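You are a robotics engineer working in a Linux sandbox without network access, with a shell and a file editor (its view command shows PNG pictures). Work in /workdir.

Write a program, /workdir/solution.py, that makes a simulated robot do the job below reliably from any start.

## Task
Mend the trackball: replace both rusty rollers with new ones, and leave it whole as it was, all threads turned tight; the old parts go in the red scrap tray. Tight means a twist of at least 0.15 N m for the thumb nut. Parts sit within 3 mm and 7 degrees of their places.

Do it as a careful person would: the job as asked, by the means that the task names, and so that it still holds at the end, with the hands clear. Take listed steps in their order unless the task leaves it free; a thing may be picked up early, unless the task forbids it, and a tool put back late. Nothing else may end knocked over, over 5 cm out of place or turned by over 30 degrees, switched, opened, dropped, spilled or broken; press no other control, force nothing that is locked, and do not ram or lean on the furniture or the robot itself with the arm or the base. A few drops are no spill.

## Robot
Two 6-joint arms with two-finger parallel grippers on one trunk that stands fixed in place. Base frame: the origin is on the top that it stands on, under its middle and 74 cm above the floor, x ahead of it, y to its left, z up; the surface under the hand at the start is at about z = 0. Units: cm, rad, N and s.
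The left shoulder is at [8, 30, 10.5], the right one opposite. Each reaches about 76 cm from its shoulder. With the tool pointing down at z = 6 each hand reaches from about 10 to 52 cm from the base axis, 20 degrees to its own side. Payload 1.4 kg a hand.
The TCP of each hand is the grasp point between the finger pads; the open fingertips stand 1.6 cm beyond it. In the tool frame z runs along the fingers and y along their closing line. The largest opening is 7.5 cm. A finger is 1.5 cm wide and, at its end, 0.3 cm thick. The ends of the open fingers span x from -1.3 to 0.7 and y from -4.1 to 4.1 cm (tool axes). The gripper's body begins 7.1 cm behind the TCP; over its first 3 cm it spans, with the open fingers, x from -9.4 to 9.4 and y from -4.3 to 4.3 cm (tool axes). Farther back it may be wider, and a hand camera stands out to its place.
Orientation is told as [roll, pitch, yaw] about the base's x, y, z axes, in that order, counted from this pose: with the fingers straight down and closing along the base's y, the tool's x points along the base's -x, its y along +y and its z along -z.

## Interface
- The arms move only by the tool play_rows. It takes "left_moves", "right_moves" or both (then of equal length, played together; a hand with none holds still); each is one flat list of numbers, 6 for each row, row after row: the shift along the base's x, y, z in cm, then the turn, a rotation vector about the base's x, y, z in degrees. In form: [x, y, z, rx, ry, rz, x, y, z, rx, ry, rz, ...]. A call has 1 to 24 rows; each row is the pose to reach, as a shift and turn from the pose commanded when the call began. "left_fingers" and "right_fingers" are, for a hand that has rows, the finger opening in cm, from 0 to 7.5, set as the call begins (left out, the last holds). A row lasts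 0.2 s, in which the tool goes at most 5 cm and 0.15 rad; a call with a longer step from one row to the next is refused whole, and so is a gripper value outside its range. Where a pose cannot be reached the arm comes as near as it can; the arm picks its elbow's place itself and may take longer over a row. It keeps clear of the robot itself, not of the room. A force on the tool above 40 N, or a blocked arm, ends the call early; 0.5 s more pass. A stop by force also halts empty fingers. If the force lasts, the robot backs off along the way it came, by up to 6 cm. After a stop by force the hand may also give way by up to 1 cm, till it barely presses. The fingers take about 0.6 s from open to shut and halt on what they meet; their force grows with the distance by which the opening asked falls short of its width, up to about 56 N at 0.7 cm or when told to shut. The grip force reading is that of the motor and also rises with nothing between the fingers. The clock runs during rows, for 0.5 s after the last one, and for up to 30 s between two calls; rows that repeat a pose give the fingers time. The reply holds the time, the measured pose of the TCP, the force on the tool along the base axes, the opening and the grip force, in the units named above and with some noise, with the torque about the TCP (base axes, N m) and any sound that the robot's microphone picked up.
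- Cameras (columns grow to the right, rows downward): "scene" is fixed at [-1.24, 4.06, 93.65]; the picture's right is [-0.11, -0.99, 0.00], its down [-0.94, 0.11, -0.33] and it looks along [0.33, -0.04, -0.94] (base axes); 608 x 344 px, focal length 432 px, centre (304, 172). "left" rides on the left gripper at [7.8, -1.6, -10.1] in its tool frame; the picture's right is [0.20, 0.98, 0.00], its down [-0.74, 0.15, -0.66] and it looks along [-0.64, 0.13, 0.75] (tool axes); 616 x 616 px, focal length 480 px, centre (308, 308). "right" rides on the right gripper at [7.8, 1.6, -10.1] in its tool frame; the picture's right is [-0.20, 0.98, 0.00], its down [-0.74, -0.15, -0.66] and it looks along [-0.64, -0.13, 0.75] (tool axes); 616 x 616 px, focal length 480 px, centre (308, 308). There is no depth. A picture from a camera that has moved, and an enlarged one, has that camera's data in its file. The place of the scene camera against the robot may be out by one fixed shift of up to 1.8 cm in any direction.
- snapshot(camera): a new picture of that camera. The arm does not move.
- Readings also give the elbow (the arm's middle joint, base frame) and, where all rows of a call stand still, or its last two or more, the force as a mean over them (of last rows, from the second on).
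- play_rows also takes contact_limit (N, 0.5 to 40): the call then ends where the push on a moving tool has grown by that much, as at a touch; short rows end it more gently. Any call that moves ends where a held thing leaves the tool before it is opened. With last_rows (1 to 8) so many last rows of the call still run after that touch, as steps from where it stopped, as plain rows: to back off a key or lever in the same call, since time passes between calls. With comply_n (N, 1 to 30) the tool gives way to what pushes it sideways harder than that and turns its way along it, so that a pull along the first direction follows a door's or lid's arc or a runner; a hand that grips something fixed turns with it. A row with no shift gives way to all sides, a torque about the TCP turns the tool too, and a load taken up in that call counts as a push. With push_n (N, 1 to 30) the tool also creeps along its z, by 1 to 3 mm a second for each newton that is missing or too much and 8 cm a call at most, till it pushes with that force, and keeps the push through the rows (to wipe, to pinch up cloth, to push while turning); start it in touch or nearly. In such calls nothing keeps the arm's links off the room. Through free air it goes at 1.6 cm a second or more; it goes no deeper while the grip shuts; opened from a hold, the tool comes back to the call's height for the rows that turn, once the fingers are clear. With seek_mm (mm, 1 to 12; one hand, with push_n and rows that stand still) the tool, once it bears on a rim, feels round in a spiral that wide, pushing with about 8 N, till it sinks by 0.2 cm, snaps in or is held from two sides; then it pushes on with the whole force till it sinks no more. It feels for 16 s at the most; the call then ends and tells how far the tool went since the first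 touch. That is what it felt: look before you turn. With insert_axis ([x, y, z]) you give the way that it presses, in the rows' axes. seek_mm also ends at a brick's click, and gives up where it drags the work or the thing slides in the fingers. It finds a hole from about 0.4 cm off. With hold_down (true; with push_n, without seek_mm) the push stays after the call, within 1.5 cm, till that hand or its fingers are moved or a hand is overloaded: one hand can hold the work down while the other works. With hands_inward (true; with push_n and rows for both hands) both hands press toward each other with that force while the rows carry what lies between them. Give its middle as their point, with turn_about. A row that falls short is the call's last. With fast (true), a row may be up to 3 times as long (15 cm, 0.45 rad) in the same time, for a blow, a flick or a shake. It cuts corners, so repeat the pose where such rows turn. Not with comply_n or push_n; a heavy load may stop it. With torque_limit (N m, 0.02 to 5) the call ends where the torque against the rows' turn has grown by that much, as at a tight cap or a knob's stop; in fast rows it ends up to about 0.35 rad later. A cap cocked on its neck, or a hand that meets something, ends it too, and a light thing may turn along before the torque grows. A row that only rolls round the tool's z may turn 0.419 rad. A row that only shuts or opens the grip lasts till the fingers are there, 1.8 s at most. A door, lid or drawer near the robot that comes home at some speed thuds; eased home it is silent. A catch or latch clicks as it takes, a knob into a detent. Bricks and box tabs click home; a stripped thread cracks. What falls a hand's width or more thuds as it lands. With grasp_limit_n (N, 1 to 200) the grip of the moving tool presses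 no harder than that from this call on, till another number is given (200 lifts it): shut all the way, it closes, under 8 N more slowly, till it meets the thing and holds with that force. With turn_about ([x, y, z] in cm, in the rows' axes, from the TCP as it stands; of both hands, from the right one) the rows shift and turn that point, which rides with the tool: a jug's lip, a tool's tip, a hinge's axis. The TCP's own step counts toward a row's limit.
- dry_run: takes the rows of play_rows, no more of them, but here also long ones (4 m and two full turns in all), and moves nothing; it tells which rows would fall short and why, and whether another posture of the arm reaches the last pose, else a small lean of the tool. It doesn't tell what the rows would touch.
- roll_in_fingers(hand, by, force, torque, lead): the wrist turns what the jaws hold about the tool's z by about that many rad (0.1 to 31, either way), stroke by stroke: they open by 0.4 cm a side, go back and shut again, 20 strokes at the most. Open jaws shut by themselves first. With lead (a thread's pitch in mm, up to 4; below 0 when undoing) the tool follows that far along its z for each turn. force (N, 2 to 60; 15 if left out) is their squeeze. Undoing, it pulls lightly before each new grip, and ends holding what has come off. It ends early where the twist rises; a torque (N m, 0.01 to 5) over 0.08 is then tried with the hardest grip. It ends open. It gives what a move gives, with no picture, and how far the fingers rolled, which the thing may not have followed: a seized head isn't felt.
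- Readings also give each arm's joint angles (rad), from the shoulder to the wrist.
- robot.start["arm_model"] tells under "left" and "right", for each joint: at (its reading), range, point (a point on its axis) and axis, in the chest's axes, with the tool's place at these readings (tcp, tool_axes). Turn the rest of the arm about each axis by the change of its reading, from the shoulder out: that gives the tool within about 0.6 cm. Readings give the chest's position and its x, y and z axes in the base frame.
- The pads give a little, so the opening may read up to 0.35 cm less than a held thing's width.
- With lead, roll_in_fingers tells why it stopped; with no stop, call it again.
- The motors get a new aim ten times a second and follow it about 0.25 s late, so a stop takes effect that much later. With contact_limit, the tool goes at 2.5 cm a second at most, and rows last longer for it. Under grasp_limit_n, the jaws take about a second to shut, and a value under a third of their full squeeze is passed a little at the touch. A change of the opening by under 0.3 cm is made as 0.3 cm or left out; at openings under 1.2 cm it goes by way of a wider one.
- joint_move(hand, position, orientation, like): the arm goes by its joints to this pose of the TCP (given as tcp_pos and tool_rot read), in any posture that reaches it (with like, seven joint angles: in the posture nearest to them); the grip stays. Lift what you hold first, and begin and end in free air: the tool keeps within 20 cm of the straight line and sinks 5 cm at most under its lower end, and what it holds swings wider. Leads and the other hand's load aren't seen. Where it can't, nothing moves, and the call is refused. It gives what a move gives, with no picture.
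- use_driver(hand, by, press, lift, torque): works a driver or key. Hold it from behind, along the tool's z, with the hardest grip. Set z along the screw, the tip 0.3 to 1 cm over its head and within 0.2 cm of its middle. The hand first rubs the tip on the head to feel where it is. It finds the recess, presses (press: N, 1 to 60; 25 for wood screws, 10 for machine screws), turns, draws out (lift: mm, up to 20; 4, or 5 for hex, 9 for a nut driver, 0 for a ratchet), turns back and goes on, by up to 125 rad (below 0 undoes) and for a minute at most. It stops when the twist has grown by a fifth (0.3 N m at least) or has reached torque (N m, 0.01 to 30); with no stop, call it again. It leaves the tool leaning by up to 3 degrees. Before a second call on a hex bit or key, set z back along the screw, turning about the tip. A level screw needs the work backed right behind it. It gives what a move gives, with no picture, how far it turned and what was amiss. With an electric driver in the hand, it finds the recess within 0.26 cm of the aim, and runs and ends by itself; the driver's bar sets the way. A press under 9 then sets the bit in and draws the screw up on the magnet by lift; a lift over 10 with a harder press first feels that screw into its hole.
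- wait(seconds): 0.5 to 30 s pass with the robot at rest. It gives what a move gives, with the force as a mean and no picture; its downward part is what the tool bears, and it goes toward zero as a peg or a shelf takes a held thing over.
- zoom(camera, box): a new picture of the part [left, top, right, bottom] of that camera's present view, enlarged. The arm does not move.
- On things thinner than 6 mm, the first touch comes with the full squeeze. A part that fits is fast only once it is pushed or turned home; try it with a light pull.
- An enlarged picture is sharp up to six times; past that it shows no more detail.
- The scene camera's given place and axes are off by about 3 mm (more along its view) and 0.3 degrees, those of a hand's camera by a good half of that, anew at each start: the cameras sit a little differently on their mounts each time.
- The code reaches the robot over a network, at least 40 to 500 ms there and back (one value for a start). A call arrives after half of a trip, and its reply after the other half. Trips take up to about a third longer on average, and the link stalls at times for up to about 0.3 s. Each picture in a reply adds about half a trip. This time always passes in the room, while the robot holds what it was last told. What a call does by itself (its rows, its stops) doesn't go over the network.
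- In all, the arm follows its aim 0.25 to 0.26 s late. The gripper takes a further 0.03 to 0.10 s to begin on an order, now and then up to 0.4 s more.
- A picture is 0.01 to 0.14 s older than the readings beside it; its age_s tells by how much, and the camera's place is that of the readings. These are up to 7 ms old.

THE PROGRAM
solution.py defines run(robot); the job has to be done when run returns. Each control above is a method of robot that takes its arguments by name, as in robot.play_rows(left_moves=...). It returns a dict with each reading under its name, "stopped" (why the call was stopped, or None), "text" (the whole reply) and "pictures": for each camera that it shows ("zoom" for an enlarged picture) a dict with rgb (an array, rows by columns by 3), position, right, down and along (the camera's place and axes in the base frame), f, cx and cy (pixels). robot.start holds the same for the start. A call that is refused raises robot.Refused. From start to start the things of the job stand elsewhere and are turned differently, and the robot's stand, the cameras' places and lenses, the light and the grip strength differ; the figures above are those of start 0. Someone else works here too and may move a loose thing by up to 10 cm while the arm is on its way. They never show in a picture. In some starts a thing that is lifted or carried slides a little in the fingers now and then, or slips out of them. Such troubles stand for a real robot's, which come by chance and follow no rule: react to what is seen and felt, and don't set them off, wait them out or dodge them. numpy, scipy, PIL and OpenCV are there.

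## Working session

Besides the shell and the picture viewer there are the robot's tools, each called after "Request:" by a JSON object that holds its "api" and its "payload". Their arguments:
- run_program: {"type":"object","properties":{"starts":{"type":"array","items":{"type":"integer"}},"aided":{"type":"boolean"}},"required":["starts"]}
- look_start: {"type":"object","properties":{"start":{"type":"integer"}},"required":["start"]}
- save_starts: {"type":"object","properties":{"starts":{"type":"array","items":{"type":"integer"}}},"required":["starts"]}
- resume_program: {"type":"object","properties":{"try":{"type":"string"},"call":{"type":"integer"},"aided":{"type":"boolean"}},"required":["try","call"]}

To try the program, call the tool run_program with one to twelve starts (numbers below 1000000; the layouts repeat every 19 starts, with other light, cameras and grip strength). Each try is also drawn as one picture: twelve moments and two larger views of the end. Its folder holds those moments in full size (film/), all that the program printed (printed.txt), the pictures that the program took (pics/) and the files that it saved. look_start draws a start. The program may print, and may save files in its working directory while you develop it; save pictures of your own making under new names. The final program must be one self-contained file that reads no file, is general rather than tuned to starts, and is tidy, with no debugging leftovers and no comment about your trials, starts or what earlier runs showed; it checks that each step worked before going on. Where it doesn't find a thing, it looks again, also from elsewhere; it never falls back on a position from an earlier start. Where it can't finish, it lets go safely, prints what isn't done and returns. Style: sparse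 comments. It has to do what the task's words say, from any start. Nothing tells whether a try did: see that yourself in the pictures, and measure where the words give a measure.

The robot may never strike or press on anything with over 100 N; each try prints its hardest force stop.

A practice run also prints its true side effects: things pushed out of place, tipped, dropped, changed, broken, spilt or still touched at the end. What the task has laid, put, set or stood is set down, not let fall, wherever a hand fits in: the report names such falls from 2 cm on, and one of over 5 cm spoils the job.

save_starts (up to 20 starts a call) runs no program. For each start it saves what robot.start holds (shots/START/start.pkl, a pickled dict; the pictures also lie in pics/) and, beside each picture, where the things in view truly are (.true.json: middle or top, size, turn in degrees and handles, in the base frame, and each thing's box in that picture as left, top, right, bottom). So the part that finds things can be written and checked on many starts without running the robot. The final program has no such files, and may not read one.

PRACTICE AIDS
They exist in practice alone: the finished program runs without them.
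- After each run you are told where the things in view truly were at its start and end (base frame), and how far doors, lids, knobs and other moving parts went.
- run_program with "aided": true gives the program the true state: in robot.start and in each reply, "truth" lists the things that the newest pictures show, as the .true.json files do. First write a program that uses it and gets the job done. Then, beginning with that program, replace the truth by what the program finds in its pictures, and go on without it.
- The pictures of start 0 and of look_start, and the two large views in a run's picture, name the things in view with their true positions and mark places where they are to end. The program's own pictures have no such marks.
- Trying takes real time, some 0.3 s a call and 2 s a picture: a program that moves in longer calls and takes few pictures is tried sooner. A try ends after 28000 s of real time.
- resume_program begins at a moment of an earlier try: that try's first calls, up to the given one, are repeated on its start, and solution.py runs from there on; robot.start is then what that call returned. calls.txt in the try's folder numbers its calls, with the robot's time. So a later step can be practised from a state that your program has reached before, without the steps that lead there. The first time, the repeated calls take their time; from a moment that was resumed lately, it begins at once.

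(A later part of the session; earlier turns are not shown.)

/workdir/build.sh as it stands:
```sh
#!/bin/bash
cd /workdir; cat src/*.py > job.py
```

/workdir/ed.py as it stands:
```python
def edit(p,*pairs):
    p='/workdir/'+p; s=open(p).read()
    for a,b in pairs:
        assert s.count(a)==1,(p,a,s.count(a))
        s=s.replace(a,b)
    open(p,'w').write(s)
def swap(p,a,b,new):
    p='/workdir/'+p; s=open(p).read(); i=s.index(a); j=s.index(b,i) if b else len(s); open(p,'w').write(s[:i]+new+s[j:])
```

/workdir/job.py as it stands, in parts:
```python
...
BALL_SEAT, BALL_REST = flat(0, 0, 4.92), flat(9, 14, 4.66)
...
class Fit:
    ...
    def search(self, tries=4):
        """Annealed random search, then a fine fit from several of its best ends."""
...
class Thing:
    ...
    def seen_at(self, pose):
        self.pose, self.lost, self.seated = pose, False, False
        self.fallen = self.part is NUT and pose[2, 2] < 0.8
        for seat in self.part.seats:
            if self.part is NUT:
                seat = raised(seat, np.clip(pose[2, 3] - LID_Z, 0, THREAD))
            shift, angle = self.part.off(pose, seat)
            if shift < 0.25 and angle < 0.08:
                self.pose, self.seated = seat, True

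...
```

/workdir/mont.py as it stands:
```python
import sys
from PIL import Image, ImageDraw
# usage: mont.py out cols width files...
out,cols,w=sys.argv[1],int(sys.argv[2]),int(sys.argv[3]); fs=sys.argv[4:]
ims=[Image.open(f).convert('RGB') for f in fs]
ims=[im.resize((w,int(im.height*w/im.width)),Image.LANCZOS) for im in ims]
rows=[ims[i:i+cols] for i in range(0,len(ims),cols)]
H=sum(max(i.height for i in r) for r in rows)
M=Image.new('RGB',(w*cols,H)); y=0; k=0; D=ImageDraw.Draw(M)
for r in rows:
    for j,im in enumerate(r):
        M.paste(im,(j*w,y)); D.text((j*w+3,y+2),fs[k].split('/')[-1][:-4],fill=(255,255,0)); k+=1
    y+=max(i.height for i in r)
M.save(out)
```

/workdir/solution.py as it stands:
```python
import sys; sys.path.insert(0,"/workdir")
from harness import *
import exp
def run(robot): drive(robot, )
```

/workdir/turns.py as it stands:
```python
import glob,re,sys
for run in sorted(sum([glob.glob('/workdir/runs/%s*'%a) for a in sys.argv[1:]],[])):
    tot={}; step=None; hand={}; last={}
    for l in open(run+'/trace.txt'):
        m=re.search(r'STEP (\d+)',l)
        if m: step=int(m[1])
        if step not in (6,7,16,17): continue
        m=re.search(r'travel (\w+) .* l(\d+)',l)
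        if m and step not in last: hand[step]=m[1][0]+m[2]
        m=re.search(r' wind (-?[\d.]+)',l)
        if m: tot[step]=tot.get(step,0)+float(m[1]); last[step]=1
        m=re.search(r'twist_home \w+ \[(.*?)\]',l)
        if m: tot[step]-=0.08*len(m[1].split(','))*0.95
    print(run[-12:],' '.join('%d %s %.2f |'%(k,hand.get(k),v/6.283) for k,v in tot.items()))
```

Request:
{"api": "run_program", "payload": {"starts": [201,203,56,128,130,131,132,133,134,135,136]}}

```text
start 201: the program ran to its end; ended at 674 s after 517 calls; force stops 0; side effects: none; picture: runs/052_start201/film.png
truly, at the start (base frame, cm): new roller middle [30.8, 9.2, 2.4], turned 80.0 degrees; new roller middle [20.1, -15.6, 1.8], turned 132.0 degrees; ball middle [36.3, -2.4, 4.9], turned -90.0 degrees; trackball cover middle [36.3, -2.4, 5.7], turned -90.0 degrees; thumb nut middle [31.3, 2.6, 6.9], turned -90.0 degrees; thumb nut middle [41.3, -7.4, 6.9], turned -90.0 degrees; red scrap tray top [44.8, -25.4, 1.8], turned 90.0 degrees; scrap tray middle [44.8, -25.4, 2.7], turned -90.0 degrees; monitor plug middle [35.1, 45.3, 0.6], turned -90.0 degrees; trackball base middle [36.3, -2.4, 4.2], turned -90.0 degrees; trackball project board middle [36.3, -2.4, 1.6], turned -90.0 degrees; patch lead middle [25.5, 54.4, 0.3]; trackball leaflet middle [62.4, 0.1, 13.3], turned -90.0 degrees
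truly, at the end (base frame, cm): new roller middle [30.8, 9.2, 2.5], turned 80.0 degrees; new roller middle [20.1, -15.6, 1.8], turned 132.0 degrees; ball middle [45.3, 11.6, 4.7], turned -30.0 degrees; trackball cover middle [33.8, 19.6, 3.1], turned -89.0 degrees; thumb nut middle [24.2, 1.3, 2.0], turned 174.0 degrees; thumb nut middle [36.2, -14.6, 2.0], turned 160.0 degrees; rusty roller middle [39.6, -3.1, 3.6], turned -89.0 degrees; rusty roller middle [35.5, 0.9, 3.6], turned -179.0 degrees; red scrap tray top [44.8, -25.4, 1.8], turned 90.0 degrees; patch lead middle [25.5, 47.5, 0.3]; monitor plug middle [35.1, 45.3, 0.6], turned -90.0 degrees; patch lead middle [25.5, 54.4, 0.3]; phono plug middle [34.8, 52.3, 0.6], turned -90.0 degrees; phono plug middle [34.8, 56.5, 0.6], turned -90.0 degrees; scrap tray middle [44.8, -25.4, 2.7], turned -90.0 degrees; trackball base middle [36.3, -2.4, 4.2], turned -89.0 degrees
#253 Mishap: a ball does not sit right
#290 Mishap: a ball does not sit right
#328 Mishap: a ball does not sit right
#364 Mishap: a ball does not sit right
#403 Mishap: a ball does not sit right
#443 Mishap: a ball does not sit right
#478 Mishap: a ball does not sit right
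#515 Mishap: a ball does not sit right
GAVE UP taking the ball out
end step 9 calls 517 sim 674 wall 1019 cpu 102

start 203: the program ran to its end; ended at 1137 s after 745 calls; force stops 0; side effects: none; picture: runs/052_start203/film.png
truly, at the start (base frame, cm): new roller middle [19.4, -7.4, 1.7], turned -138.0 degrees; new roller middle [24.2, -17.9, 2.4], turned -14.0 degrees; ball middle [36.3, 7.6, 4.9], turned -90.0 degrees; trackball cover middle [36.3, 7.6, 5.7], turned -90.0 degrees; thumb nut middle [31.3, 12.6, 6.9], turned -90.0 degrees; thumb nut middle [41.3, 2.6, 6.9], turned -90.0 degrees; red scrap tray top [44.8, -15.4, 1.8], turned 90.0 degrees; scrap tray middle [44.8, -15.4, 2.7], turned -90.0 degrees; trackball base middle [36.3, 7.6, 4.2], turned -90.0 degrees; trackball project board middle [36.3, 7.6, 1.6], turned -90.0 degrees; trackball leaflet middle [61.3, 7.6, 13.3], turned -90.0 degrees; patch lead middle [25.5, 64.4, 0.3]
truly, at the end (base frame, cm): new roller middle [35.6, 10.9, 3.6], turned 180.0 degrees; new roller middle [39.6, 6.8, 3.6], turned -90.0 degrees; ball middle [36.3, 7.6, 4.9], turned -77.0 degrees; trackball cover middle [36.3, 7.5, 5.7], turned -90.0 degrees; thumb nut middle [31.3, 12.6, 6.9], turned 50.0 degrees; thumb nut middle [41.3, 2.5, 6.9], turned 53.0 degrees; rusty roller middle [44.7, -18.1, 2.9], turned 178.0 degrees; rusty roller middle [45.1, -12.2, 2.9], turned 179.0 degrees; red scrap tray top [44.8, -15.4, 1.8], turned 90.0 degrees; patch lead middle [25.5, 57.5, 0.3]; phono plug middle [34.8, 62.3, 0.6], turned -90.0 degrees; scrap tray middle [44.8, -15.4, 2.7], turned -90.0 degrees; trackball base middle [36.3, 7.6, 4.2], turned -90.0 degrees; trackball project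 board middle [36.3, 7.6, 1.6], turned -90.0 degrees
end step 19 calls 745 sim 1137 wall 1881 cpu 155

start 56: the program ran to its end; ended at 1371 s after 736 calls; force stops 0; side effects: none; picture: runs/052_start56/film.png
truly, at the start (base frame, cm): new roller middle [17.6, 7.0, 2.2], turned 168.0 degrees; new roller middle [32.4, -3.0, 2.4], turned -4.0 degrees; ball middle [31.3, 7.6, 4.9], turned -90.0 degrees; trackball cover middle [31.3, 7.6, 5.7], turned -90.0 degrees; thumb nut middle [26.3, 12.6, 6.9], turned -90.0 degrees; thumb nut middle [36.3, 2.6, 6.9], turned -90.0 degrees; red scrap tray top [29.8, -21.6, 1.8], turned 179.0 degrees; scrap tray middle [29.8, -21.6, 2.7], turned -1.0 degrees; trackball base middle [31.3, 7.6, 4.2], turned -90.0 degrees; trackball project board middle [31.3, 7.6, 1.6], turned -90.0 degrees; trackball leaflet middle [56.7, 9.8, 13.3], turned -91.0 degrees; monitor plug middle [30.1, 55.3, 0.6], turned -90.0 degrees; monitor plug middle [30.1, 59.5, 0.6], turned -90.0 degrees; patch lead middle [20.5, 57.5, 0.3]; phono plug middle [29.8, 62.3, 0.6], turned -90.0 degrees
truly, at the end (base frame, cm): new roller middle [34.6, 6.9, 3.6], turned -91.0 degrees; new roller middle [30.7, 11.0, 3.6], turned 179.0 degrees; ball middle [31.3, 7.7, 4.9], turned -92.0 degrees; trackball cover middle [31.4, 7.7, 5.7], turned -91.0 degrees; thumb nut middle [36.2, 2.5, 6.9], turned 94.0 degrees; rusty roller middle [32.6, -23.1, 2.9], turned 179.0 degrees; rusty roller middle [26.9, -19.9, 2.9], turned 177.0 degrees; red scrap tray top [29.8, -21.6, 1.8], turned 179.0 degrees; scrap tray middle [29.8, -21.6, 2.7], turned -1.0 degrees; monitor plug middle [30.1, 55.3, 0.6], turned -90.0 degrees; patch lead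 middle [20.5, 57.5, 0.3]; monitor plug middle [30.1, 59.5, 0.6], turned -90.0 degrees; phono plug middle [29.8, 62.3, 0.6], turned -90.0 degrees; trackball base middle [31.3, 7.6, 4.2], turned -91.0 degrees; trackball project board middle [31.3, 7.6, 1.6], turned -90.0 degrees; trackball leaflet middle [56.7, 9.8, 13.3], turned -91.0 degrees
end step 19 calls 736 sim 1371 wall 2144 cpu 180

start 128: the program ran to its end; ended at 1075 s after 770 calls; force stops 0; side effects: none; picture: runs/052_start128/film.png
truly, at the start (base frame, cm): new roller middle [22.1, -14.0, 2.4], turned -101.0 degrees; new roller middle [31.3, -8.2, 2.4], turned 51.0 degrees; ball middle [36.3, 7.6, 4.9], turned -90.0 degrees; trackball cover middle [36.3, 7.6, 5.7], turned -90.0 degrees; thumb nut middle [31.3, 12.6, 6.9], turned -90.0 degrees; thumb nut middle [41.3, 2.6, 6.9], turned -90.0 degrees; red scrap tray top [44.8, -15.4, 1.8], turned 90.0 degrees; scrap tray middle [44.8, -15.4, 2.7], turned -90.0 degrees; trackball base middle [36.3, 7.6, 4.2], turned -90.0 degrees; trackball project board middle [36.3, 7.6, 1.6], turned -90.0 degrees; trackball leaflet middle [62.1, 5.2, 13.3], turned -89.0 degrees; patch lead middle [25.5, 57.5, 0.3]; phono plug middle [34.8, 62.3, 0.6], turned -90.0 degrees; phono plug middle [34.8, 66.5, 0.6], turned -90.0 degrees; patch lead middle [25.5, 64.4, 0.3]
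truly, at the end (base frame, cm): new roller middle [39.6, 6.9, 3.6], turned -91.0 degrees; ball middle [36.3, 7.7, 4.9], turned -107.0 degrees; trackball cover middle [36.3, 7.6, 5.7], turned -90.0 degrees; thumb nut middle [31.4, 12.7, 6.9], turned 66.0 degrees; thumb nut middle [41.3, 2.6, 6.9], turned -76.0 degrees; rusty roller middle [44.7, -18.0, 2.9], turned 177.0 degrees; rusty roller middle [44.9, -13.1, 2.9], turned -177.0 degrees; red scrap tray top [44.8, -15.4, 1.8], turned 90.0 degrees; scrap tray middle [44.8, -15.4, 2.7], turned -90.0 degrees; trackball base middle [36.3, 7.6, 4.2], turned -90.0 degrees; trackball project board middle [36.3, 7.6, 1.6], turned -90.0 degrees
end step 19 calls 770 sim 1074 wall 1868 cpu 142

start 130: the program ran to its end; ended at 979 s after 692 calls; force stops 0; side effects: none; picture: runs/052_start130/film.png
truly, at the start (base frame, cm): new roller middle [19.8, -6.8, 1.8], turned 150.0 degrees; new roller middle [32.2, -28.9, 2.4], turned -41.0 degrees; ball middle [36.3, -2.4, 4.9], turned -90.0 degrees; trackball cover middle [36.3, -2.4, 5.7], turned -90.0 degrees; thumb nut middle [31.3, 2.6, 6.9], turned -90.0 degrees; thumb nut middle [41.3, -7.4, 6.9], turned -90.0 degrees; red scrap tray top [43.9, -24.8, 1.8], turned -77.0 degrees; scrap tray middle [43.9, -24.8, 2.7], turned 103.0 degrees; monitor plug middle [35.1, 45.3, 0.6], turned -90.0 degrees; monitor plug middle [35.1, 49.5, 0.6], turned -90.0 degrees; patch lead middle [25.5, 47.5, 0.3]; trackball base middle [36.3, -2.4, 4.2], turned -90.0 degrees; trackball project board middle [36.3, -2.4, 1.6], turned -90.0 degrees; trackball leaflet middle [62.2, -2.0, 13.3], turned -90.0 degrees
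truly, at the end (base frame, cm): ball middle [36.3, -2.4, 4.9], turned -90.0 degrees; trackball cover middle [36.3, -2.5, 5.7], turned -90.0 degrees; thumb nut middle [31.3, 2.6, 6.9], turned 85.0 degrees; thumb nut middle [41.2, -7.5, 6.9], turned 78.0 degrees; rusty roller middle [43.1, -21.8, 2.9], turned -169.0 degrees; rusty roller middle [44.8, -27.8, 2.9], turned -167.0 degrees; red scrap tray top [43.9, -24.8, 1.8], turned -77.0 degrees; patch lead middle [25.5, 47.5, 0.3]; monitor plug middle [35.1, 45.3, 0.6], turned -90.0 degrees; monitor plug middle [35.1, 49.5, 0.6], turned -90.0 degrees; scrap tray middle [43.9, -24.8, 2.7], turned 103.0 degrees; trackball base middle [36.3, -2.4, 4.2], turned -90.0 degrees; trackball project board middle [36.3, -2.4, 1.6], turned -90.0 degrees
end step 19 calls 692 sim 979 wall 1646 cpu 142

start 131: the program ran to its end; ended at 1260 s after 711 calls; force stops 0; side effects: none; picture: runs/052_start131/film.png
truly, at the start (base frame, cm): new roller middle [24.7, 2.1, 2.4], turned 42.0 degrees; new roller middle [40.7, -1.6, 2.4], turned 180.0 degrees; ball middle [36.3, 7.6, 4.9], turned -90.0 degrees; trackball cover middle [36.3, 7.6, 5.7], turned -90.0 degrees; thumb nut middle [31.3, 12.6, 6.9], turned -90.0 degrees; thumb nut middle [41.3, 2.6, 6.9], turned -90.0 degrees; red scrap tray top [44.8, -15.4, 1.8], turned 90.0 degrees; scrap tray middle [44.8, -15.4, 2.7], turned -90.0 degrees; trackball base middle [36.3, 7.6, 4.2], turned -90.0 degrees; trackball project board middle [36.3, 7.6, 1.6], turned -90.0 degrees; trackball leaflet middle [61.3, 7.6, 13.3], turned -90.0 degrees; phono plug middle [34.8, 66.5, 0.6], turned -90.0 degrees; patch lead middle [25.5, 64.4, 0.3]
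truly, at the end (base frame, cm): new roller middle [35.6, 11.0, 3.6], turned 180.0 degrees; new roller middle [39.6, 7.0, 3.6], turned -90.0 degrees; ball middle [36.3, 7.7, 4.9], turned -91.0 degrees; trackball cover middle [36.3, 7.7, 5.7], turned -90.0 degrees; thumb nut middle [31.3, 12.7, 6.9], turned 81.0 degrees; thumb nut middle [41.3, 2.6, 6.9], turned 43.0 degrees; rusty roller middle [44.7, -17.8, 2.9], turned 176.0 degrees; rusty roller middle [44.7, -13.2, 2.9], turned -178.0 degrees; red scrap tray top [44.8, -15.4, 1.8], turned 90.0 degrees; patch lead middle [25.5, 57.5, 0.3]; scrap tray middle [44.8, -15.4, 2.7], turned -90.0 degrees; trackball base middle [36.3, 7.6, 4.2], turned -90.0 degrees; trackball project board middle [36.3, 7.6, 1.6], turned -90.0 degrees
end step 19 calls 711 sim 1259 wall 2006 cpu 135

start 132: the program ran to its end; ended at 1323 s after 791 calls; force stops 0; side effects: none; picture: runs/052_start132/film.png
truly, at the start (base frame, cm): new roller middle [17.6, 7.0, 2.2], turned 168.0 degrees; new roller middle [32.4, -3.0, 2.4], turned -4.0 degrees; ball middle [31.3, 7.6, 4.9], turned -90.0 degrees; trackball cover middle [31.3, 7.6, 5.7], turned -90.0 degrees; thumb nut middle [26.3, 12.6, 6.9], turned -90.0 degrees; thumb nut middle [36.3, 2.6, 6.9], turned -90.0 degrees; red scrap tray top [29.8, -21.6, 1.8], turned 179.0 degrees; scrap tray middle [29.8, -21.6, 2.7], turned -1.0 degrees; trackball base middle [31.3, 7.6, 4.2], turned -90.0 degrees; trackball project board middle [31.3, 7.6, 1.6], turned -90.0 degrees; trackball leaflet middle [56.7, 9.8, 13.3], turned -91.0 degrees
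truly, at the end (base frame, cm): new roller middle [34.6, 7.0, 3.6], turned -90.0 degrees; new roller middle [30.6, 11.0, 3.6], turned -180.0 degrees; ball middle [31.3, 7.7, 4.9], turned -92.0 degrees; trackball cover middle [31.3, 7.7, 5.7], turned -90.0 degrees; thumb nut middle [36.3, 2.7, 6.9], turned -132.0 degrees; rusty roller middle [32.5, -23.3, 2.9], turned 178.0 degrees; rusty roller middle [26.6, -20.2, 2.9], turned 178.0 degrees; red scrap tray top [29.8, -21.6, 1.8], turned 179.0 degrees; scrap tray middle [29.8, -21.6, 2.7], turned -1.0 degrees; trackball base middle [31.3, 7.7, 4.2], turned -90.0 degrees; trackball project board middle [31.3, 7.6, 1.6], turned -90.0 degrees; trackball leaflet middle [56.7, 9.8, 13.3], turned -91.0 degrees
end step 19 calls 791 sim 1322 wall 2192 cpu 180

start 133: the program ran to its end; ended at 1032 s after 754 calls; force stops 0; side effects: none; picture: runs/052_start133/film.png
truly, at the start (base frame, cm): new roller middle [26.2, 14.1, 2.4], turned 5.0 degrees; new roller middle [34.4, -24.6, 2.4], turned -56.0 degrees; ball middle [36.3, 2.6, 4.9], turned -90.0 degrees; trackball cover middle [36.3, 2.6, 5.7], turned -90.0 degrees; thumb nut middle [31.3, 7.6, 6.9], turned -90.0 degrees; thumb nut middle [41.3, -2.4, 6.9], turned -90.0 degrees; red scrap tray top [22.2, -24.5, 1.8], turned 132.0 degrees; scrap tray middle [22.2, -24.5, 2.7], turned -48.0 degrees; monitor plug middle [35.1, 54.5, 0.6], turned -90.0 degrees; trackball base middle [36.3, 2.6, 4.2], turned -90.0 degrees; trackball project board middle [36.3, 2.6, 1.6], turned -90.0 degrees; patch lead middle [25.5, 52.5, 0.3]; phono plug middle [34.8, 57.3, 0.6], turned -90.0 degrees; trackball leaflet middle [61.3, 2.6, 13.3],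 turned -90.0 degrees; phono plug middle [34.8, 61.5, 0.6], turned -90.0 degrees; patch lead middle [25.5, 59.4, 0.3]
truly, at the end (base frame, cm): ball middle [36.4, 2.6, 4.9], turned -84.0 degrees; trackball cover middle [36.4, 2.6, 5.7], turned -90.0 degrees; thumb nut middle [31.4, 7.7, 6.9], turned 51.0 degrees; thumb nut middle [41.2, -2.5, 6.9], turned 83.0 degrees; rusty roller middle [24.0, -26.9, 2.9], turned -138.0 degrees; rusty roller middle [23.1, -23.5, 2.9], turned -139.0 degrees; red scrap tray top [22.2, -24.5, 1.8], turned 132.0 degrees; scrap tray middle [22.2, -24.5, 2.7], turned -48.0 degrees; trackball base middle [36.3, 2.6, 4.2], turned -91.0 degrees; trackball project board middle [36.3, 2.6, 1.6], turned -90.0 degrees
end step 19 calls 754 sim 1032 wall 1687 cpu 141

start 134: the program ran to its end; ended at 986 s after 714 calls; force stops 0; side effects: none; picture: runs/052_start134/film.png
truly, at the start (base frame, cm): new roller middle [21.3, -19.5, 2.5], turned -147.0 degrees; new roller middle [19.0, 0.2, 2.4], turned -11.0 degrees; ball middle [31.3, 7.6, 4.9], turned -90.0 degrees; trackball cover middle [31.3, 7.6, 5.7], turned -90.0 degrees; thumb nut middle [26.3, 12.6, 6.9], turned -90.0 degrees; thumb nut middle [36.3, 2.6, 6.9], turned -90.0 degrees; red scrap tray top [39.8, -15.4, 1.8], turned 90.0 degrees; scrap tray middle [39.8, -15.4, 2.7], turned -90.0 degrees; trackball base middle [31.3, 7.6, 4.2], turned -90.0 degrees; trackball project board middle [31.3, 7.6, 1.6], turned -90.0 degrees; trackball leaflet middle [57.1, 9.7, 13.3], turned -90.0 degrees; monitor plug middle [30.1, 55.3, 0.6], turned -90.0 degrees; monitor plug middle [30.1, 59.5, 0.6], turned -90.0 degrees; patch lead middle [20.5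, 57.5, 0.3]; phono plug middle [29.8, 62.3, 0.6], turned -90.0 degrees
truly, at the end (base frame, cm): new roller middle [34.7, 7.0, 3.6], turned -90.0 degrees; new roller middle [30.6, 10.9, 3.6], turned -179.0 degrees; ball middle [31.4, 7.6, 4.9], turned -90.0 degrees; trackball cover middle [31.3, 7.6, 5.7], turned -90.0 degrees; thumb nut middle [26.4, 12.6, 6.9], turned 62.0 degrees; thumb nut middle [36.3, 2.6, 6.9], turned 60.0 degrees; rusty roller middle [39.7, -18.2, 2.9], turned 178.0 degrees; rusty roller middle [39.9, -12.8, 2.9], turned 180.0 degrees; red scrap tray top [39.8, -15.4, 1.8], turned 90.0 degrees; monitor plug middle [30.1, 59.5, 0.6], turned -90.0 degrees; scrap tray middle [39.8, -15.4, 2.7], turned -90.0 degrees; phono plug middle [29.8, 62.3, 0.6], turned -90.0 degrees; trackball base middle [31.3, 7.6, 4.2], turned -90.0 degrees; trackball project board middle [31.3, 7.6, 1.6], turned -90.0 degrees; trackball leaflet middle [57.1, 9.7, 13.3], turned -90.0 degrees
#579 Mishap: a thumb nut is not where it was
end step 19 calls 714 sim 986 wall 1680 cpu 151

start 135: the program ran to its end; ended at 977 s after 685 calls; force stops 0; side effects: none; picture: runs/052_start135/film.png
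truly, at the start (base frame, cm): new roller middle [41.2, 2.3, 2.4], turned 99.0 degrees; new roller middle [9.3, -5.4, 1.1], turned -143.0 degrees; ball middle [31.3, 7.6, 4.9], turned -90.0 degrees; trackball cover middle [31.3, 7.6, 5.7], turned -90.0 degrees; thumb nut middle [26.3, 12.6, 6.9], turned -90.0 degrees; thumb nut middle [36.3, 2.6, 6.9], turned -90.0 degrees; red scrap tray top [39.8, -15.4, 1.8], turned 90.0 degrees; scrap tray middle [39.8, -15.4, 2.7], turned -90.0 degrees; trackball base middle [31.3, 7.6, 4.2], turned -90.0 degrees; trackball project board middle [31.3, 7.6, 1.6], turned -90.0 degrees; trackball leaflet middle [56.8, 6.5, 13.3], turned -91.0 degrees; patch lead middle [20.5, 57.5, 0.3]; patch lead middle [20.5, 64.4, 0.3]
truly, at the end (base frame, cm): new roller middle [30.5, 10.9, 3.6], turned -180.0 degrees; new roller middle [34.7, 7.0, 3.6], turned -90.0 degrees; ball middle [31.3, 7.6, 4.9], turned -33.0 degrees; trackball cover middle [31.3, 7.6, 5.7], turned -90.0 degrees; thumb nut middle [26.3, 12.6, 6.9], turned 60.0 degrees; thumb nut middle [36.4, 2.6, 6.9], turned -35.0 degrees; rusty roller middle [39.8, -18.6, 2.9], turned 179.0 degrees; rusty roller middle [39.9, -12.6, 2.9], turned 178.0 degrees; red scrap tray top [39.8, -15.4, 1.8], turned 90.0 degrees; monitor plug middle [30.1, 55.3, 0.6], turned -90.0 degrees; patch lead middle [20.5, 57.5, 0.3]; monitor plug middle [30.1, 59.5, 0.6], turned -90.0 degrees; scrap tray middle [39.8, -15.4, 2.7], turned -90.0 degrees; phono plug middle [29.8, 62.3, 0.6], turned -90.0 degrees; patch lead middle [20.5, 64.4, 0.3]; phono plug middle [29.8, 66.5, 0.6], turned -90.0 degrees
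end step 19 calls 685 sim 977 wall 1683 cpu 143

start 136: the program ran to its end; ended at 1161 s after 757 calls; force stops 0; side effects: none; picture: runs/052_start136/film.png
truly, at the start (base frame, cm): new roller middle [23.8, 1.6, 2.4], turned 78.0 degrees; new roller middle [25.5, -26.7, 2.4], turned -58.0 degrees; ball middle [36.3, 2.6, 4.9], turned -90.0 degrees; trackball cover middle [36.3, 2.6, 5.7], turned -90.0 degrees; thumb nut middle [31.3, 7.6, 6.9], turned -90.0 degrees; thumb nut middle [41.3, -2.4, 6.9], turned -90.0 degrees; red scrap tray top [44.8, -20.4, 1.8], turned 90.0 degrees; scrap tray middle [44.8, -20.4, 2.7], turned -90.0 degrees; monitor plug middle [35.1, 50.3, 0.6], turned -90.0 degrees; monitor plug middle [35.1, 54.5, 0.6], turned -90.0 degrees; trackball base middle [36.3, 2.6, 4.2], turned -90.0 degrees; trackball project board middle [36.3, 2.6, 1.6], turned -90.0 degrees; patch lead middle [25.5, 52.5, 0.3]; phono plug middle [34.8, 57.3, 0.6], turned -90.0 degrees; trackball leaflet middle [62.4, 3.5, 13.3], turned -91.0 degrees; phono plug middle [34.8, 61.5, 0.6], turned -90.0 degrees
truly, at the end (base frame, cm): ball middle [36.3, 2.6, 4.9], turned -90.0 degrees; trackball cover middle [36.3, 2.6, 5.7], turned -91.0 degrees; thumb nut middle [31.3, 7.6, 6.9], turned 70.0 degrees; thumb nut middle [41.2, -2.5, 6.9], turned -80.0 degrees; rusty roller middle [44.7, -23.3, 2.9], turned 179.0 degrees; rusty roller middle [44.8, -17.6, 2.8], turned 180.0 degrees; red scrap tray top [44.8, -20.4, 1.8], turned 90.0 degrees; patch lead middle [25.5, 52.5, 0.3]; patch lead middle [25.5, 59.4, 0.3]; phono plug middle [34.8, 57.3, 0.6], turned -90.0 degrees; scrap tray middle [44.8, -20.4, 2.7], turned -90.0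 degrees; phono plug middle [34.8, 61.5, 0.6], turned -90.0 degrees; trackball base middle [36.3, 2.6, 4.2], turned -91.0 degrees; trackball project board middle [36.3, 2.6, 1.6], turned -90.0 degrees
end step 19 calls 757 sim 1160 wall 1857 cpu 132
```

```bash
cd /workdir && cp runs/047_start200/solution.py solution.py; awk '/STEP 9/{f=1} f' runs/052_start201/trace.txt | sed -n 1,48p | cut -c1-200; awk '/STEP 9/{f=1} f' runs/052_start201/trace.txt | grep "locate ball" | cut -c1-190 | sed -n 12,40p
```

```text
#222 STEP 9 taking the ball out
#223 !! play_rows None head pan, tilt: [0.075, 1.141]
#223   travel left (-0.00 0.08 10.55 y-90 l5) 5.1s
#224   locate ball 0.86/1.00 [-0.00 0.07 0.04 0.0 0.0 0.0] (0.00 0.00 4.92 y0) seated case 0.85/70[-0.00 -0.01 0.00 0.0 -0.0 0.0]
#225 !! play_rows None head pan, tilt: [0.075, 1.141]
#225    settle z7.90 [-0.02 -0.07 -0.04] -> [-0.02 -0.07 -0.04 0.1 0.0 -0.0] n0 F[-1.6, -0.3, -0.4] T[-0.01, -0.03, 0.01] w7.10 g0
#226   locate ball 0.81/0.97 [0.01 0.07 0.03 0.0 0.0 0.0] (0.00 0.00 4.92 y0) seated case 0.79/70[-0.00 -0.00 0.00 0.0 -0.0 -0.0]
#227 !! play_rows None head pan, tilt: [0.075, 1.141]
#227    settle z6.40 [0.00 0.00 0.16] -> [0.00 0.00 0.16 -0.1 -0.1 -0.1] n0 F[2.1, -1.6, 1.3] T[0.05, -0.01, 0.01] w7.10 g0
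#228   locate ball 0.83/0.96 [0.01 0.07 0.02 0.0 0.0 0.0] (0.00 0.00 4.92 y0) seated case 0.79/68[-0.00 -0.00 0.00 0.0 -0.0 -0.0]
#229 !! play_rows None head pan, tilt: [0.075, 1.141]
#230 !! play_rows None head pan, tilt: [0.075, 1.141]
#231 !! play_rows None head pan, tilt: [0.075, 1.141]
#232 !! play_rows None head pan, tilt: [0.075, 1.141]
#233 !! play_rows None head pan, tilt: [0.075, 1.141]
#233    settle z5.90 [-0.22 0.09 0.03] -> [-0.04 -0.01 -0.06 0.0 0.3 0.3] n4 F[3.2, -1.8, 2.0] T[0.07, -0.08, -0.03] w7.10 g1
#234 !! play_rows None head pan, tilt: [0.075, 1.141]
#234    grip (0, 30) (0.09 0.25 6.08 y-90 l4) F[5.1, -6.9, 2.8] T[0.04, 0.04, 0.07] w5.64 g26
#235 !! play_rows None head pan, tilt: [0.075, 1.141]
#236 !! play_rows None head pan, tilt: [0.075, 1.141]
#237   load ball None [-0.01 0.15 -0.05 0.0 -0.0 0.0] (-0.06 0.08 8.18 y-90) w5.62 case 0.63/847[-0.01 -0.04 -0.06 0.0 0.0 0.0] ar 0.63/224[-0.00 -0.00 0.00 0.0 -0.0 -0.0]
#238 !! play_rows None head pan, tilt: [0.075, 1.141]
#238   travel left (8.78 14.28 8.60 y-30 l3) 5.0s
#239   load ball None [-0.01 -0.01 0.05 -0.0 0.0 0.0] (8.89 14.25 7.49 y-30) w5.62 case 0.70/42[-0.09 -0.02 -0.07 0.0 0.2 -0.1] ar 0.63/76[-0.03 0.06 0.10 0.0 -0.1 -0.1]
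#240 !! play_rows None head pan, tilt: [0.075, 1.141]
#241 !! play_rows None head pan, tilt: [0.075, 1.141]
#242 !! play_rows None head pan, tilt: [0.075, 1.141]
#243 !! play_rows None head pan, tilt: [0.075, 1.141]
#244 !! play_rows None head pan, tilt: [0.075, 1.141]
#245 !! play_rows None head pan, tilt: [0.075, 1.141]
#246 !! play_rows None head pan, tilt: [0.075, 1.141]
#246    settle z6.72 [-0.05 -0.02 0.56] -> [0.03 -0.06 0.10 0.2 -0.4 -0.2] n6 F[3.5, -2.4, -2.9] T[0.05, 0.0, 0.0] w5.62 g28
#247   load ball None [0.00 -0.00 -0.01 -0.0 0.0 -0.0] (8.95 14.06 5.49 y-30) w5.62 case - ar -
#248 !! play_rows None head pan, tilt: [0.075, 1.141]
#249 !! play_rows None head pan, tilt: [0.075, 1.141]
#249    grip (7.09,) (8.87 13.89 5.87 y-30 l5) F[-6.5, 2.0, -2.8] T[-0.03, -0.04, 0.01] w7.13 g0
#250 !! play_rows None head pan, tilt: [0.075, 1.141]
#251   locate ball 0.79/1.00 [0.22 -0.15 0.14 0.0 0.0 0.0] (9.22 13.85 4.80 y0)  case 0.72/40[0.03 0.02 0.01 0.0 -0.1 0.0] ar -
#252 !! play_rows None head pan, tilt: [0.075, 1.141]
#252   travel left (6.22 15.36 9.92 y-26 l3) 2.4s
#253   locate ball 0.78/1.00 [0.01 0.05 -0.01 0.0 0.0 0.0] (9.23 13.91 4.79 y0)  case 0.85/53[-0.08 -0.09 0.03 -0.1 0.1 -0.1] ar 0.69/63[-0.02 0.04 0.08 0.1 -0.1 -0.1]
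#253 MISHAP Mishap: a ball does not sit right
#253 RECOVER {'keep': True}
#254 !! play_rows None head pan, tilt: [0.075, 1.141]
#255 !! play_rows None head pan, tilt: [0.075, 1.141]
#255   travel left (9.21 13.78 10.48 y30 l0) 3.1s
#256   locate ball 0.76/1.00 [0.06 0.05 -0.11 0.0 0.0 0.0] (9.28 13.96 4.68 y0)  case - ar -
#257 !! play_rows None head pan, tilt: [0.075, 1.141]
#298   locate ball 0.79/1.00 [-0.08 -0.18 0.04 0.0 0.0 0.0] (9.17 13.81 4.78 y0)  case - ar -
#301   locate ball 0.79/1.00 [0.02 0.02 -0.03 0.0 0.0 0.0] (9.19 13.83 4.75 y0)  case - ar -
#326   locate ball 0.79/1.00 [0.19 -0.09 0.14 0.0 0.0 0.0] (9.19 13.91 4.80 y0)  case - ar -
#328   locate ball 0.78/1.00 [-0.02 0.01 0.08 0.0 0.0 0.0] (9.18 13.92 4.88 y0)  case 0.86/53[0.04 0.02 0.02 -0.0 -0.1 0.0] ar 0.72/53[-0.02 0.03 0.04 0.0 -0.0 0.0]
#331   locate ball 0.74/1.00 [0.13 0.08 -0.13 0.0 0.0 0.0] (9.31 14.00 4.75 y0)  case - ar -
#333   locate ball 0.79/1.00 [0.02 0.01 0.07 0.0 0.0 0.0] (9.32 14.01 4.82 y0)  case - ar -
#342   locate ball 0.79/1.00 [-0.09 -0.11 -0.08 0.0 0.0 0.0] (9.23 13.90 4.75 y0)  case - ar -
#362   locate ball 0.79/1.00 [0.20 -0.12 0.18 0.0 0.0 0.0] (9.20 13.88 4.84 y0)  case - ar -
#364   locate ball 0.77/1.00 [-0.05 0.07 0.08 0.0 0.0 0.0] (9.16 13.95 4.92 y0)  case 0.87/51[0.02 0.01 0.02 -0.0 -0.0 0.0] ar 0.74/58[-0.01 0.02 0.01 -0.0 -0.0 0.0]
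#367   locate ball 0.74/1.00 [0.15 0.08 -0.15 0.0 0.0 0.0] (9.31 14.03 4.77 y0)  case - ar -
#371   locate ball 0.79/1.00 [-0.01 -0.08 -0.03 0.0 0.0 0.0] (9.29 13.95 4.74 y0)  case - ar -
#374   locate ball 0.76/1.00 [-0.03 -0.09 0.06 0.0 0.0 0.0] (9.26 13.86 4.80 y0)  case - ar -
#401   locate ball 0.79/1.00 [0.21 -0.07 0.17 0.0 0.0 0.0] (9.21 13.93 4.83 y0)  case - ar -
#403   locate ball 0.77/1.00 [-0.05 0.01 0.08 0.0 0.0 0.0] (9.16 13.93 4.92 y0)  case 0.74/61[0.02 0.02 0.00 0.0 -0.0 0.0] ar 0.74/56[-0.02 0.03 0.03 0.0 -0.0 0.0]
#406   locate ball 0.76/1.00 [0.14 0.10 -0.15 0.0 0.0 0.0] (9.30 14.03 4.77 y0)  case - ar -
#409   locate ball 0.79/1.00 [0.04 -0.05 -0.03 0.0 0.0 0.0] (9.34 13.98 4.74 y0)  case - ar -
#415   locate ball 0.76/1.00 [-0.03 0.01 0.10 0.0 0.0 0.0] (9.32 13.99 4.84 y0)  case - ar -
#441   locate ball 0.79/1.00 [0.25 -0.02 0.21 0.0 0.0 0.0] (9.25 13.98 4.87 y0)  case 0.59/112[-0.04 -0.04 0.05 -0.1 -0.0 -0.0] ar 0.81/57[0.01 0.01 0.02 0.0 -0.0 -0.0]
#443   locate ball 0.78/1.00 [-0.08 -0.04 0.01 0.0 0.0 0.0] (9.17 13.95 4.88 y0)  case 0.74/61[-0.11 -0.10 -0.01 -0.1 0.1 -0.1] ar 0.71/62[0.01 0.01 0.04 0.0 -0.1 -0.1]
#446   locate ball 0.75/1.00 [0.14 -0.05 -0.14 0.0 0.0 0.0] (9.31 13.90 4.74 y0)  case - ar -
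#451   locate ball 0.79/1.00 [-0.01 -0.04 0.07 0.0 0.0 0.0] (9.30 13.86 4.81 y0)  case - ar -
#456   locate ball 0.80/1.00 [-0.00 0.09 0.03 0.0 0.0 0.0] (9.30 13.95 4.84 y0)  case - ar -
#476   locate ball 0.78/1.00 [0.20 -0.18 0.19 0.0 0.0 0.0] (9.20 13.82 4.85 y0)  case - ar -
#478   locate ball 0.78/1.00 [0.02 0.06 -0.07 0.0 0.0 0.0] (9.22 13.88 4.78 y0)  case 0.75/63[0.04 0.04 -0.01 0.0 -0.0 0.0] ar 0.76/58[-0.02 0.03 0.03 0.0 -0.0 0.0]
#481   locate ball 0.76/1.00 [0.11 0.09 -0.04 0.0 0.0 0.0] (9.33 13.98 4.74 y0)  case - ar -
#483   locate ball 0.79/1.00 [0.01 -0.05 0.08 0.0 0.0 0.0] (9.35 13.93 4.83 y0)  case - ar -
#486   locate ball 0.79/1.00 [-0.05 -0.00 0.02 0.0 0.0 0.0] (9.30 13.93 4.85 y0)  case - ar -
#513   locate ball 0.79/1.00 [0.23 -0.01 0.24 0.0 0.0 0.0] (9.23 13.99 4.90 y0)  case 0.61/109[0.00 -0.02 0.04 -0.0 -0.1 -0.0] ar 0.82/64[0.00 0.06 0.06 0.0 -0.1 0.1]
#515   locate ball 0.78/1.00 [-0.08 -0.04 0.01 0.0 0.0 0.0] (9.15 13.95 4.92 y0)  case 0.74/69[-0.09 -0.07 -0.03 -0.0 0.2 -0.1] ar 0.69/68[0.01 0.00 0.04 0.1 -0.1 -0.2]
```

```bash
cd /workdir && for r in runs/052_* runs/045_start12*; do echo -n "$r $(grep -c 'head pan' $r/trace.txt); "; done; echo; grep -l "head pan" runs/0[0-4]*/trace.txt | head; grep -v "head pan" runs/052_start134/trace.txt | grep -B4 -A8 "MISHAP" | cut -c1-180; python - <<'EOF'
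import glob,re,numpy as np,pickle
np.set_printoptions(precision=2,suppress=True,linewidth=170)
# first measure of each part after it is let go in a seat
import collections
out=collections.defaultdict(list)
for f in glob.glob('/workdir/runs/03[345]_*/trace.txt')+glob.glob('/workdir/runs/04[45]_*/trace.txt')+glob.glob('/workdir/runs/052_*/trace.txt'):
    for l in open(f):
        m=re.search(r'locate (ball|cover|new roller|rusty roller|thumb nut) \S+ \[([^\]]*)\] \(([^)]*)\) seated',l)
        if m:
            d=np.array(m[2].split(),float); p=m[3].split()
            key=m[1]+(' rest' if p[0]=='9.00' else '')
            out[key].append((np.linalg.norm(d[:3]),np.linalg.norm(d[3:])))
for k,v in out.items():
    v=np.array(v); v=v[v[:,0]<0.3]; print(k,len(v),np.percentile(v[:,0],[50,90,99,99.8,100]))
EOF
python turns.py 052 2>/dev/null | cut -c1-150
```

```text
runs/052_start128 0; runs/052_start130 0; runs/052_start131 0; runs/052_start132 0; runs/052_start133 0; runs/052_start134 0; runs/052_start135 0; runs/052_start136 0; runs/052_start201 390; runs/052_start203 0; runs/052_start56 0; runs/045_start120 0; runs/045_start121 0; runs/045_start122 0; runs/045_start123 0; runs/045_start124 0; runs/045_start125 0; runs/045_start126 0; 
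#577 STEP 17 turning the nuts on tight
#578   travel left (-4.15 -11.96 7.50 y-59 l3) 5.4s
#579   spot thumb nut ('0.52/0.80', '(3.11 -23.33 2.22 y-0)') 2.4s
#579   locate thumb nut None None (-3.90 -12.01 1.42 y-0)  case 0.71/78[0.16 0.09 -0.10 0.2 0.0 0.2] ar 0.68/223[0.03 -0.00 -0.12 0.3 0.1 -0.0]
#579 MISHAP Mishap: a thumb nut is not where it was
#579 RECOVER {'keep': True}
#580    grip (4.87,) (-4.00 -11.88 7.29 y-58 l2) F[-1.9, 3.2, -1.6] T[-0.03, -0.01, -0.04] w4.87 g0
#582   travel left (-5.68 -9.59 12.98 y-57 l4) 1.8s
#583    grip (7.5,) (-5.72 -9.54 12.85 y-56 l4) F[-0.6, -0.8, -0.6] T[0.0, 0.0, -0.03] w7.48 g0
#584   peer (array([ -3.9 , -12.01]), 0) case 0.70/204[0.03 0.06 -0.05 0.1 0.1 0.0] ar 0.68/401[-0.00 -0.00 -0.03 0.1 -0.0 -0.1]
#584   spot thumb nut None 2.4s
#585   travel left (-5.54 -9.64 13.03 y18 l4) 6.2s
#586   peer (array([ -3.9 , -12.01]), 1.3) case 0.68/511[-0.09 -0.03 -0.02 0.1 0.1 -0.2] ar 0.67/270[0.02 0.01 -0.08 0.2 -0.0 0.0]
thumb nut 14 [0.14 0.17 0.17 0.17 0.17]
cover 265 [0.07 0.12 0.22 0.23 0.24]
ball 263 [0.05 0.08 0.1  0.11 0.11]
ball rest 244 [0.12 0.2  0.23 0.24 0.25]
rusty roller 390 [0.08 0.13 0.16 0.17 0.17]
new roller 130 [0.05 0.11 0.14 0.14 0.14]
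052_start128 6 l12 5.77 | 7 l0 6.02 | 16 l0 -5.66 | 17 l12 -5.74 |
052_start130 6 r5 6.04 | 7 r3 6.03 | 16 l1 -5.68 | 17 r9 -5.57 |
052_start131 6 l6 6.02 | 7 l0 6.02 | 16 l1 -5.62 | 17 l10 -5.64 |
052_start132 6 l1 6.02 | 7 l1 6.04 | 16 l0 -6.26 | 17 l1 -5.67 |
052_start133 6 r6 6.03 | 7 l0 6.03 | 16 l1 -5.63 | 17 r9 -5.65 |
052_start134 6 l3 6.03 | 7 l0 6.03 | 16 l0 -5.65 | 17 l7 -5.64 |
052_start135 6 l0 6.02 | 7 l0 6.03 | 16 l0 -5.68 | 17 l0 -5.56 |
052_start136 6 r9 5.70 | 7 l0 6.03 | 16 l0 -5.64 | 17 r10 -5.67 |
052_start201 6 r3 6.03 | 7 r0 6.03 |
052_start203 6 l7 6.03 | 7 l0 6.03 | 16 l1 -5.69 | 17 l10 -5.61 |
/052_start56 6 l1 6.03 | 7 l0 6.03 | 16 l1 -5.62 | 17 l0 -5.61 |
```

```bash
cd /workdir && grep -v "head pan" runs/052_start201/trace.txt | sed -n 1,32p | cut -c1-170; cat runs/052_start201/pics/000_scene.json; echo; cat runs/052_start203/pics/000_scene.json; echo; grep -h "locate cover" runs/03[345]_*/trace.txt runs/04[45]_*/trace.txt runs/052_*/trace.txt | python -c "
import sys,re,numpy as np
for l in sys.stdin:
    m=re.search(r'\[([^\]]*)\]',l)
    if m and ('seated' in l or re.search(r'\(-?0\.\d+ -?0\.\d+ ',l)) and np.linalg.norm(np.array(m[1].split(),float)[:3])>0.18: print(l[:150].rstrip())
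"; python mont.py v/m.png 2 608 runs/052_start201/pics/000_scene.png runs/052_start203/pics/000_scene.png
```

```text
#0 CHECKPOINT 00 t=0
#0 STEP 0 making ready
#2 CHECKPOINT 01 t=4
#2 STEP 1 finding the trackball
#3   travel left (-2.16 1.97 17.99 y-45 l10) 4.2s
#4   board [('0.67/0.56', '[2.56 -6.78 0.45 -4.1 2.0 3.7]')]
#5   travel left (-1.96 2.60 15.91 y-53 l14) 3.6s
#6   peer ((0, 0), 0, 16) case 0.67/541[-0.23 -1.16 -0.05 4.0 -2.5 0.1] ar 0.60/242[-0.04 -0.02 0.01 0.3 0.0 0.1]
#7   travel left (-1.93 2.46 13.94 y-3 l6) 4.8s
#8   peer ((0, 0), 0.8, 14) case 0.70/475[-0.24 -0.07 -0.01 -0.1 0.0 -0.2] ar 0.68/80[-0.03 0.03 -0.01 -0.1 -0.1 -0.0]
#9   travel left (-2.15 2.27 13.89 y-93 l6) 4.3s
#10   peer ((0, 0), -0.8, 14) case 0.69/554[0.12 -0.04 -0.10 -0.2 0.1 0.2] ar 0.64/315[0.03 0.01 -0.00 -0.1 -0.0 0.1]
#10 CHECKPOINT 02 t=21
#10 STEP 2 finding the tray and the new rollers
#11   travel left (-11.09 42.42 15.01 y-5 l4) 4.9s
#20   scene shift [0.67 -1.99 0.06 -0.2 -0.1 2.8] origin in base [36.93 -0.59 -0.03] by scene [36.01 -0.7  -0.19] 6.0s
#20   spot scrap tray ('0.71/0.99', '(8.46 -22.98 1.41 y90)') 1.8s
#20   spot new roller None 2.5s
#20   spot new roller None 2.5s
#20   spot new roller None 2.8s
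#20   spot new roller None 2.7s
#20   spot new roller ('0.72/0.82', '(-5.46 10.99 2.13 y-100)') 2.4s
#20   spot new roller None 2.3s
#20   spot new roller ('0.69/0.93', '(-15.29 -13.86 1.02 y-48)') 3.2s
#20 CHECKPOINT 03 t=26
#20 STEP 3 finding the tray and the new rollers
#21   travel right (-2.33 -2.16 15.89 y41 l10) 31.0s
#22   peer ((0, 0), 0, 16) case 0.67/550[0.51 1.89 -0.07 -1.2 -0.4 -1.0] ar 0.78/143[-0.02 -0.02 -0.01 0.1 -0.1 0.0]
#23   travel right (-2.36 -1.98 13.88 y86 l4) 3.6s
#24   peer ((0, 0), 0.8, 14) case 0.65/595[0.10 -0.15 -0.04 -0.1 0.1 -0.0] ar 0.66/287[0.00 -0.02 -0.00 0.1 0.0 -0.0]
#25   travel right (-2.34 -1.91 13.87 y-5 l4) 4.3s
#26   peer ((0, 0), -0.8, 14) case 0.69/522[0.10 -0.01 0.01 -0.0 -0.1 0.2] ar 0.77/76[-0.00 -0.00 -0.00 -0.0 -0.0 0.0]
{"position": [-9.26, 0.51, 60.61], "right": [0.075, -0.9972, 0.0], "down": [-0.907, -0.0682, -0.4157], "along": [0.4145, 0.0312, -0.9095], "f": 222.2, "cx": 304.0, "cy": 172.0, "age_s": 0.04}
{"position": [6.17, -13.8, 98.89], "right": [0.3899, -0.9209, 0.0], "down": [-0.8897, -0.3767, -0.2579], "along": [0.2375, 0.1006, -0.9662], "f": 363.2, "cx": 304.0, "cy": 172.0, "age_s": 0.02}
#477   locate cover 0.70/0.53 [0.03 0.16 -0.20 0.5 0.1 -0.1] (0.03 0.16 -0.20 y-0)  case 0.54/58[0.07 0.01 -0.12 0.1 0.1 0.1] ar 0.80/95[-0.00 -0.00 0
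#481   locate cover 0.68/0.58 [-0.01 -0.09 0.20 -0.4 -0.1 0.2] (0.00 0.00 0.00 y0) seated case 0.68/241[-0.03 -0.05 0.01 0.1 -0.0 0.0]
#206   locate cover 0.69/0.68 [0.05 0.13 -0.18 0.3 0.3 -0.8] (0.00 0.00 0.00 y0) seated case 0.58/280[-0.08 -0.09 0.15 -0.1 0.0 0.2]
#184   locate cover 0.70/0.61 [0.14 -0.03 -0.11 -0.1 -0.1 -0.0] (0.00 0.00 0.00 y0) seated case 0.69/252[-0.08 0.03 0.04 -0.1 -0.1 -0.2]
#192   locate cover 0.67/0.55 [-0.22 -0.08 -0.04 0.1 -0.1 0.4] (0.00 0.00 0.00 y0) seated case 0.67/227[0.28 0.11 0.03 -0.1 0.1 -0.3]
#203   locate cover 0.75/0.69 [0.13 -0.13 -0.07 -0.2 0.2 -0.3] (0.00 0.00 0.00 y0) seated case 0.75/284[-0.14 0.08 0.09 0.0 -0.1 0.2]
#185   locate cover 0.71/0.50 [-0.25 -0.09 -0.09 -0.0 0.0 0.1] (-0.25 -0.09 -0.09 y0)  case - ar 0.82/142[0.05 -0.01 -0.04 0.1 0.0 -0.1]
#187   locate cover 0.76/0.46 [0.13 -0.04 0.17 -0.3 -0.1 -0.4] (0.00 0.00 0.00 y0) seated case 0.71/196[0.03 0.07 0.00 0.0 0.1 0.3]
```

View /workdir/v/m.png

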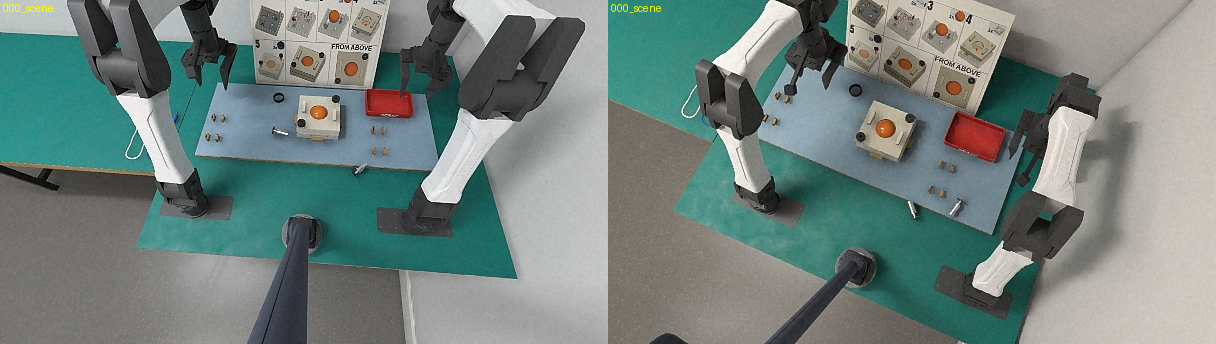

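```bash
cd /workdir && cat > e1.py <<'EOF'
from ed import edit
edit('src/e_bench.py',
("""            if shift < 0.25 and angle < 0.08:
""","""            if shift < (0.7 if seat is BALL_REST else 0.25) and angle < 0.08:  # the ring has play against the case
"""))
EOF
python e1.py && ./build.sh && awk 'length>120' job.py
```

```text
(no output)
```

Request:
{"api": "save_starts", "payload": {"starts": [1001,2347,3590,7777,12345,23456,34567,45678,56789,67890,101010,202021,303032,404043,505054,606065,707076,808087,909098,999999]}}

```text
shots/1001: start.pkl, pics/000_scene.true.json, pics/000_right.true.json, pics/000_left.true.json
shots/2347: start.pkl, pics/000_scene.true.json, pics/000_right.true.json, pics/000_left.true.json
shots/3590: start.pkl, pics/000_scene.true.json, pics/000_right.true.json, pics/000_left.true.json
shots/7777: start.pkl, pics/000_scene.true.json, pics/000_right.true.json, pics/000_left.true.json
shots/12345: start.pkl, pics/000_scene.true.json, pics/000_right.true.json, pics/000_left.true.json
shots/23456: start.pkl, pics/000_scene.true.json, pics/000_right.true.json, pics/000_left.true.json
shots/34567: start.pkl, pics/000_scene.true.json, pics/000_right.true.json, pics/000_left.true.json
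shots/45678: start.pkl, pics/000_scene.true.json, pics/000_right.true.json, pics/000_left.true.json
shots/56789: start.pkl, pics/000_scene.true.json, pics/000_right.true.json, pics/000_left.true.json
shots/67890: start.pkl, pics/000_scene.true.json, pics/000_right.true.json, pics/000_left.true.json
shots/101010: start.pkl, pics/000_scene.true.json, pics/000_right.true.json, pics/000_left.true.json
shots/202021: start.pkl, pics/000_scene.true.json, pics/000_right.true.json, pics/000_left.true.json
shots/303032: start.pkl, pics/000_scene.true.json, pics/000_right.true.json, pics/000_left.true.json
shots/404043: start.pkl, pics/000_scene.true.json, pics/000_right.true.json, pics/000_left.true.json
shots/505054: start.pkl, pics/000_scene.true.json, pics/000_right.true.json, pics/000_left.true.json
shots/606065: start.pkl, pics/000_scene.true.json, pics/000_right.true.json, pics/000_left.true.json
shots/707076: start.pkl, pics/000_scene.true.json, pics/000_right.true.json, pics/000_left.true.json
shots/808087: start.pkl, pics/000_scene.true.json, pics/000_right.true.json, pics/000_left.true.json
shots/909098: start.pkl, pics/000_scene.true.json, pics/000_right.true.json, pics/000_left.true.json
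shots/999999: start.pkl, pics/000_scene.true.json, pics/000_right.true.json, pics/000_left.true.json
```

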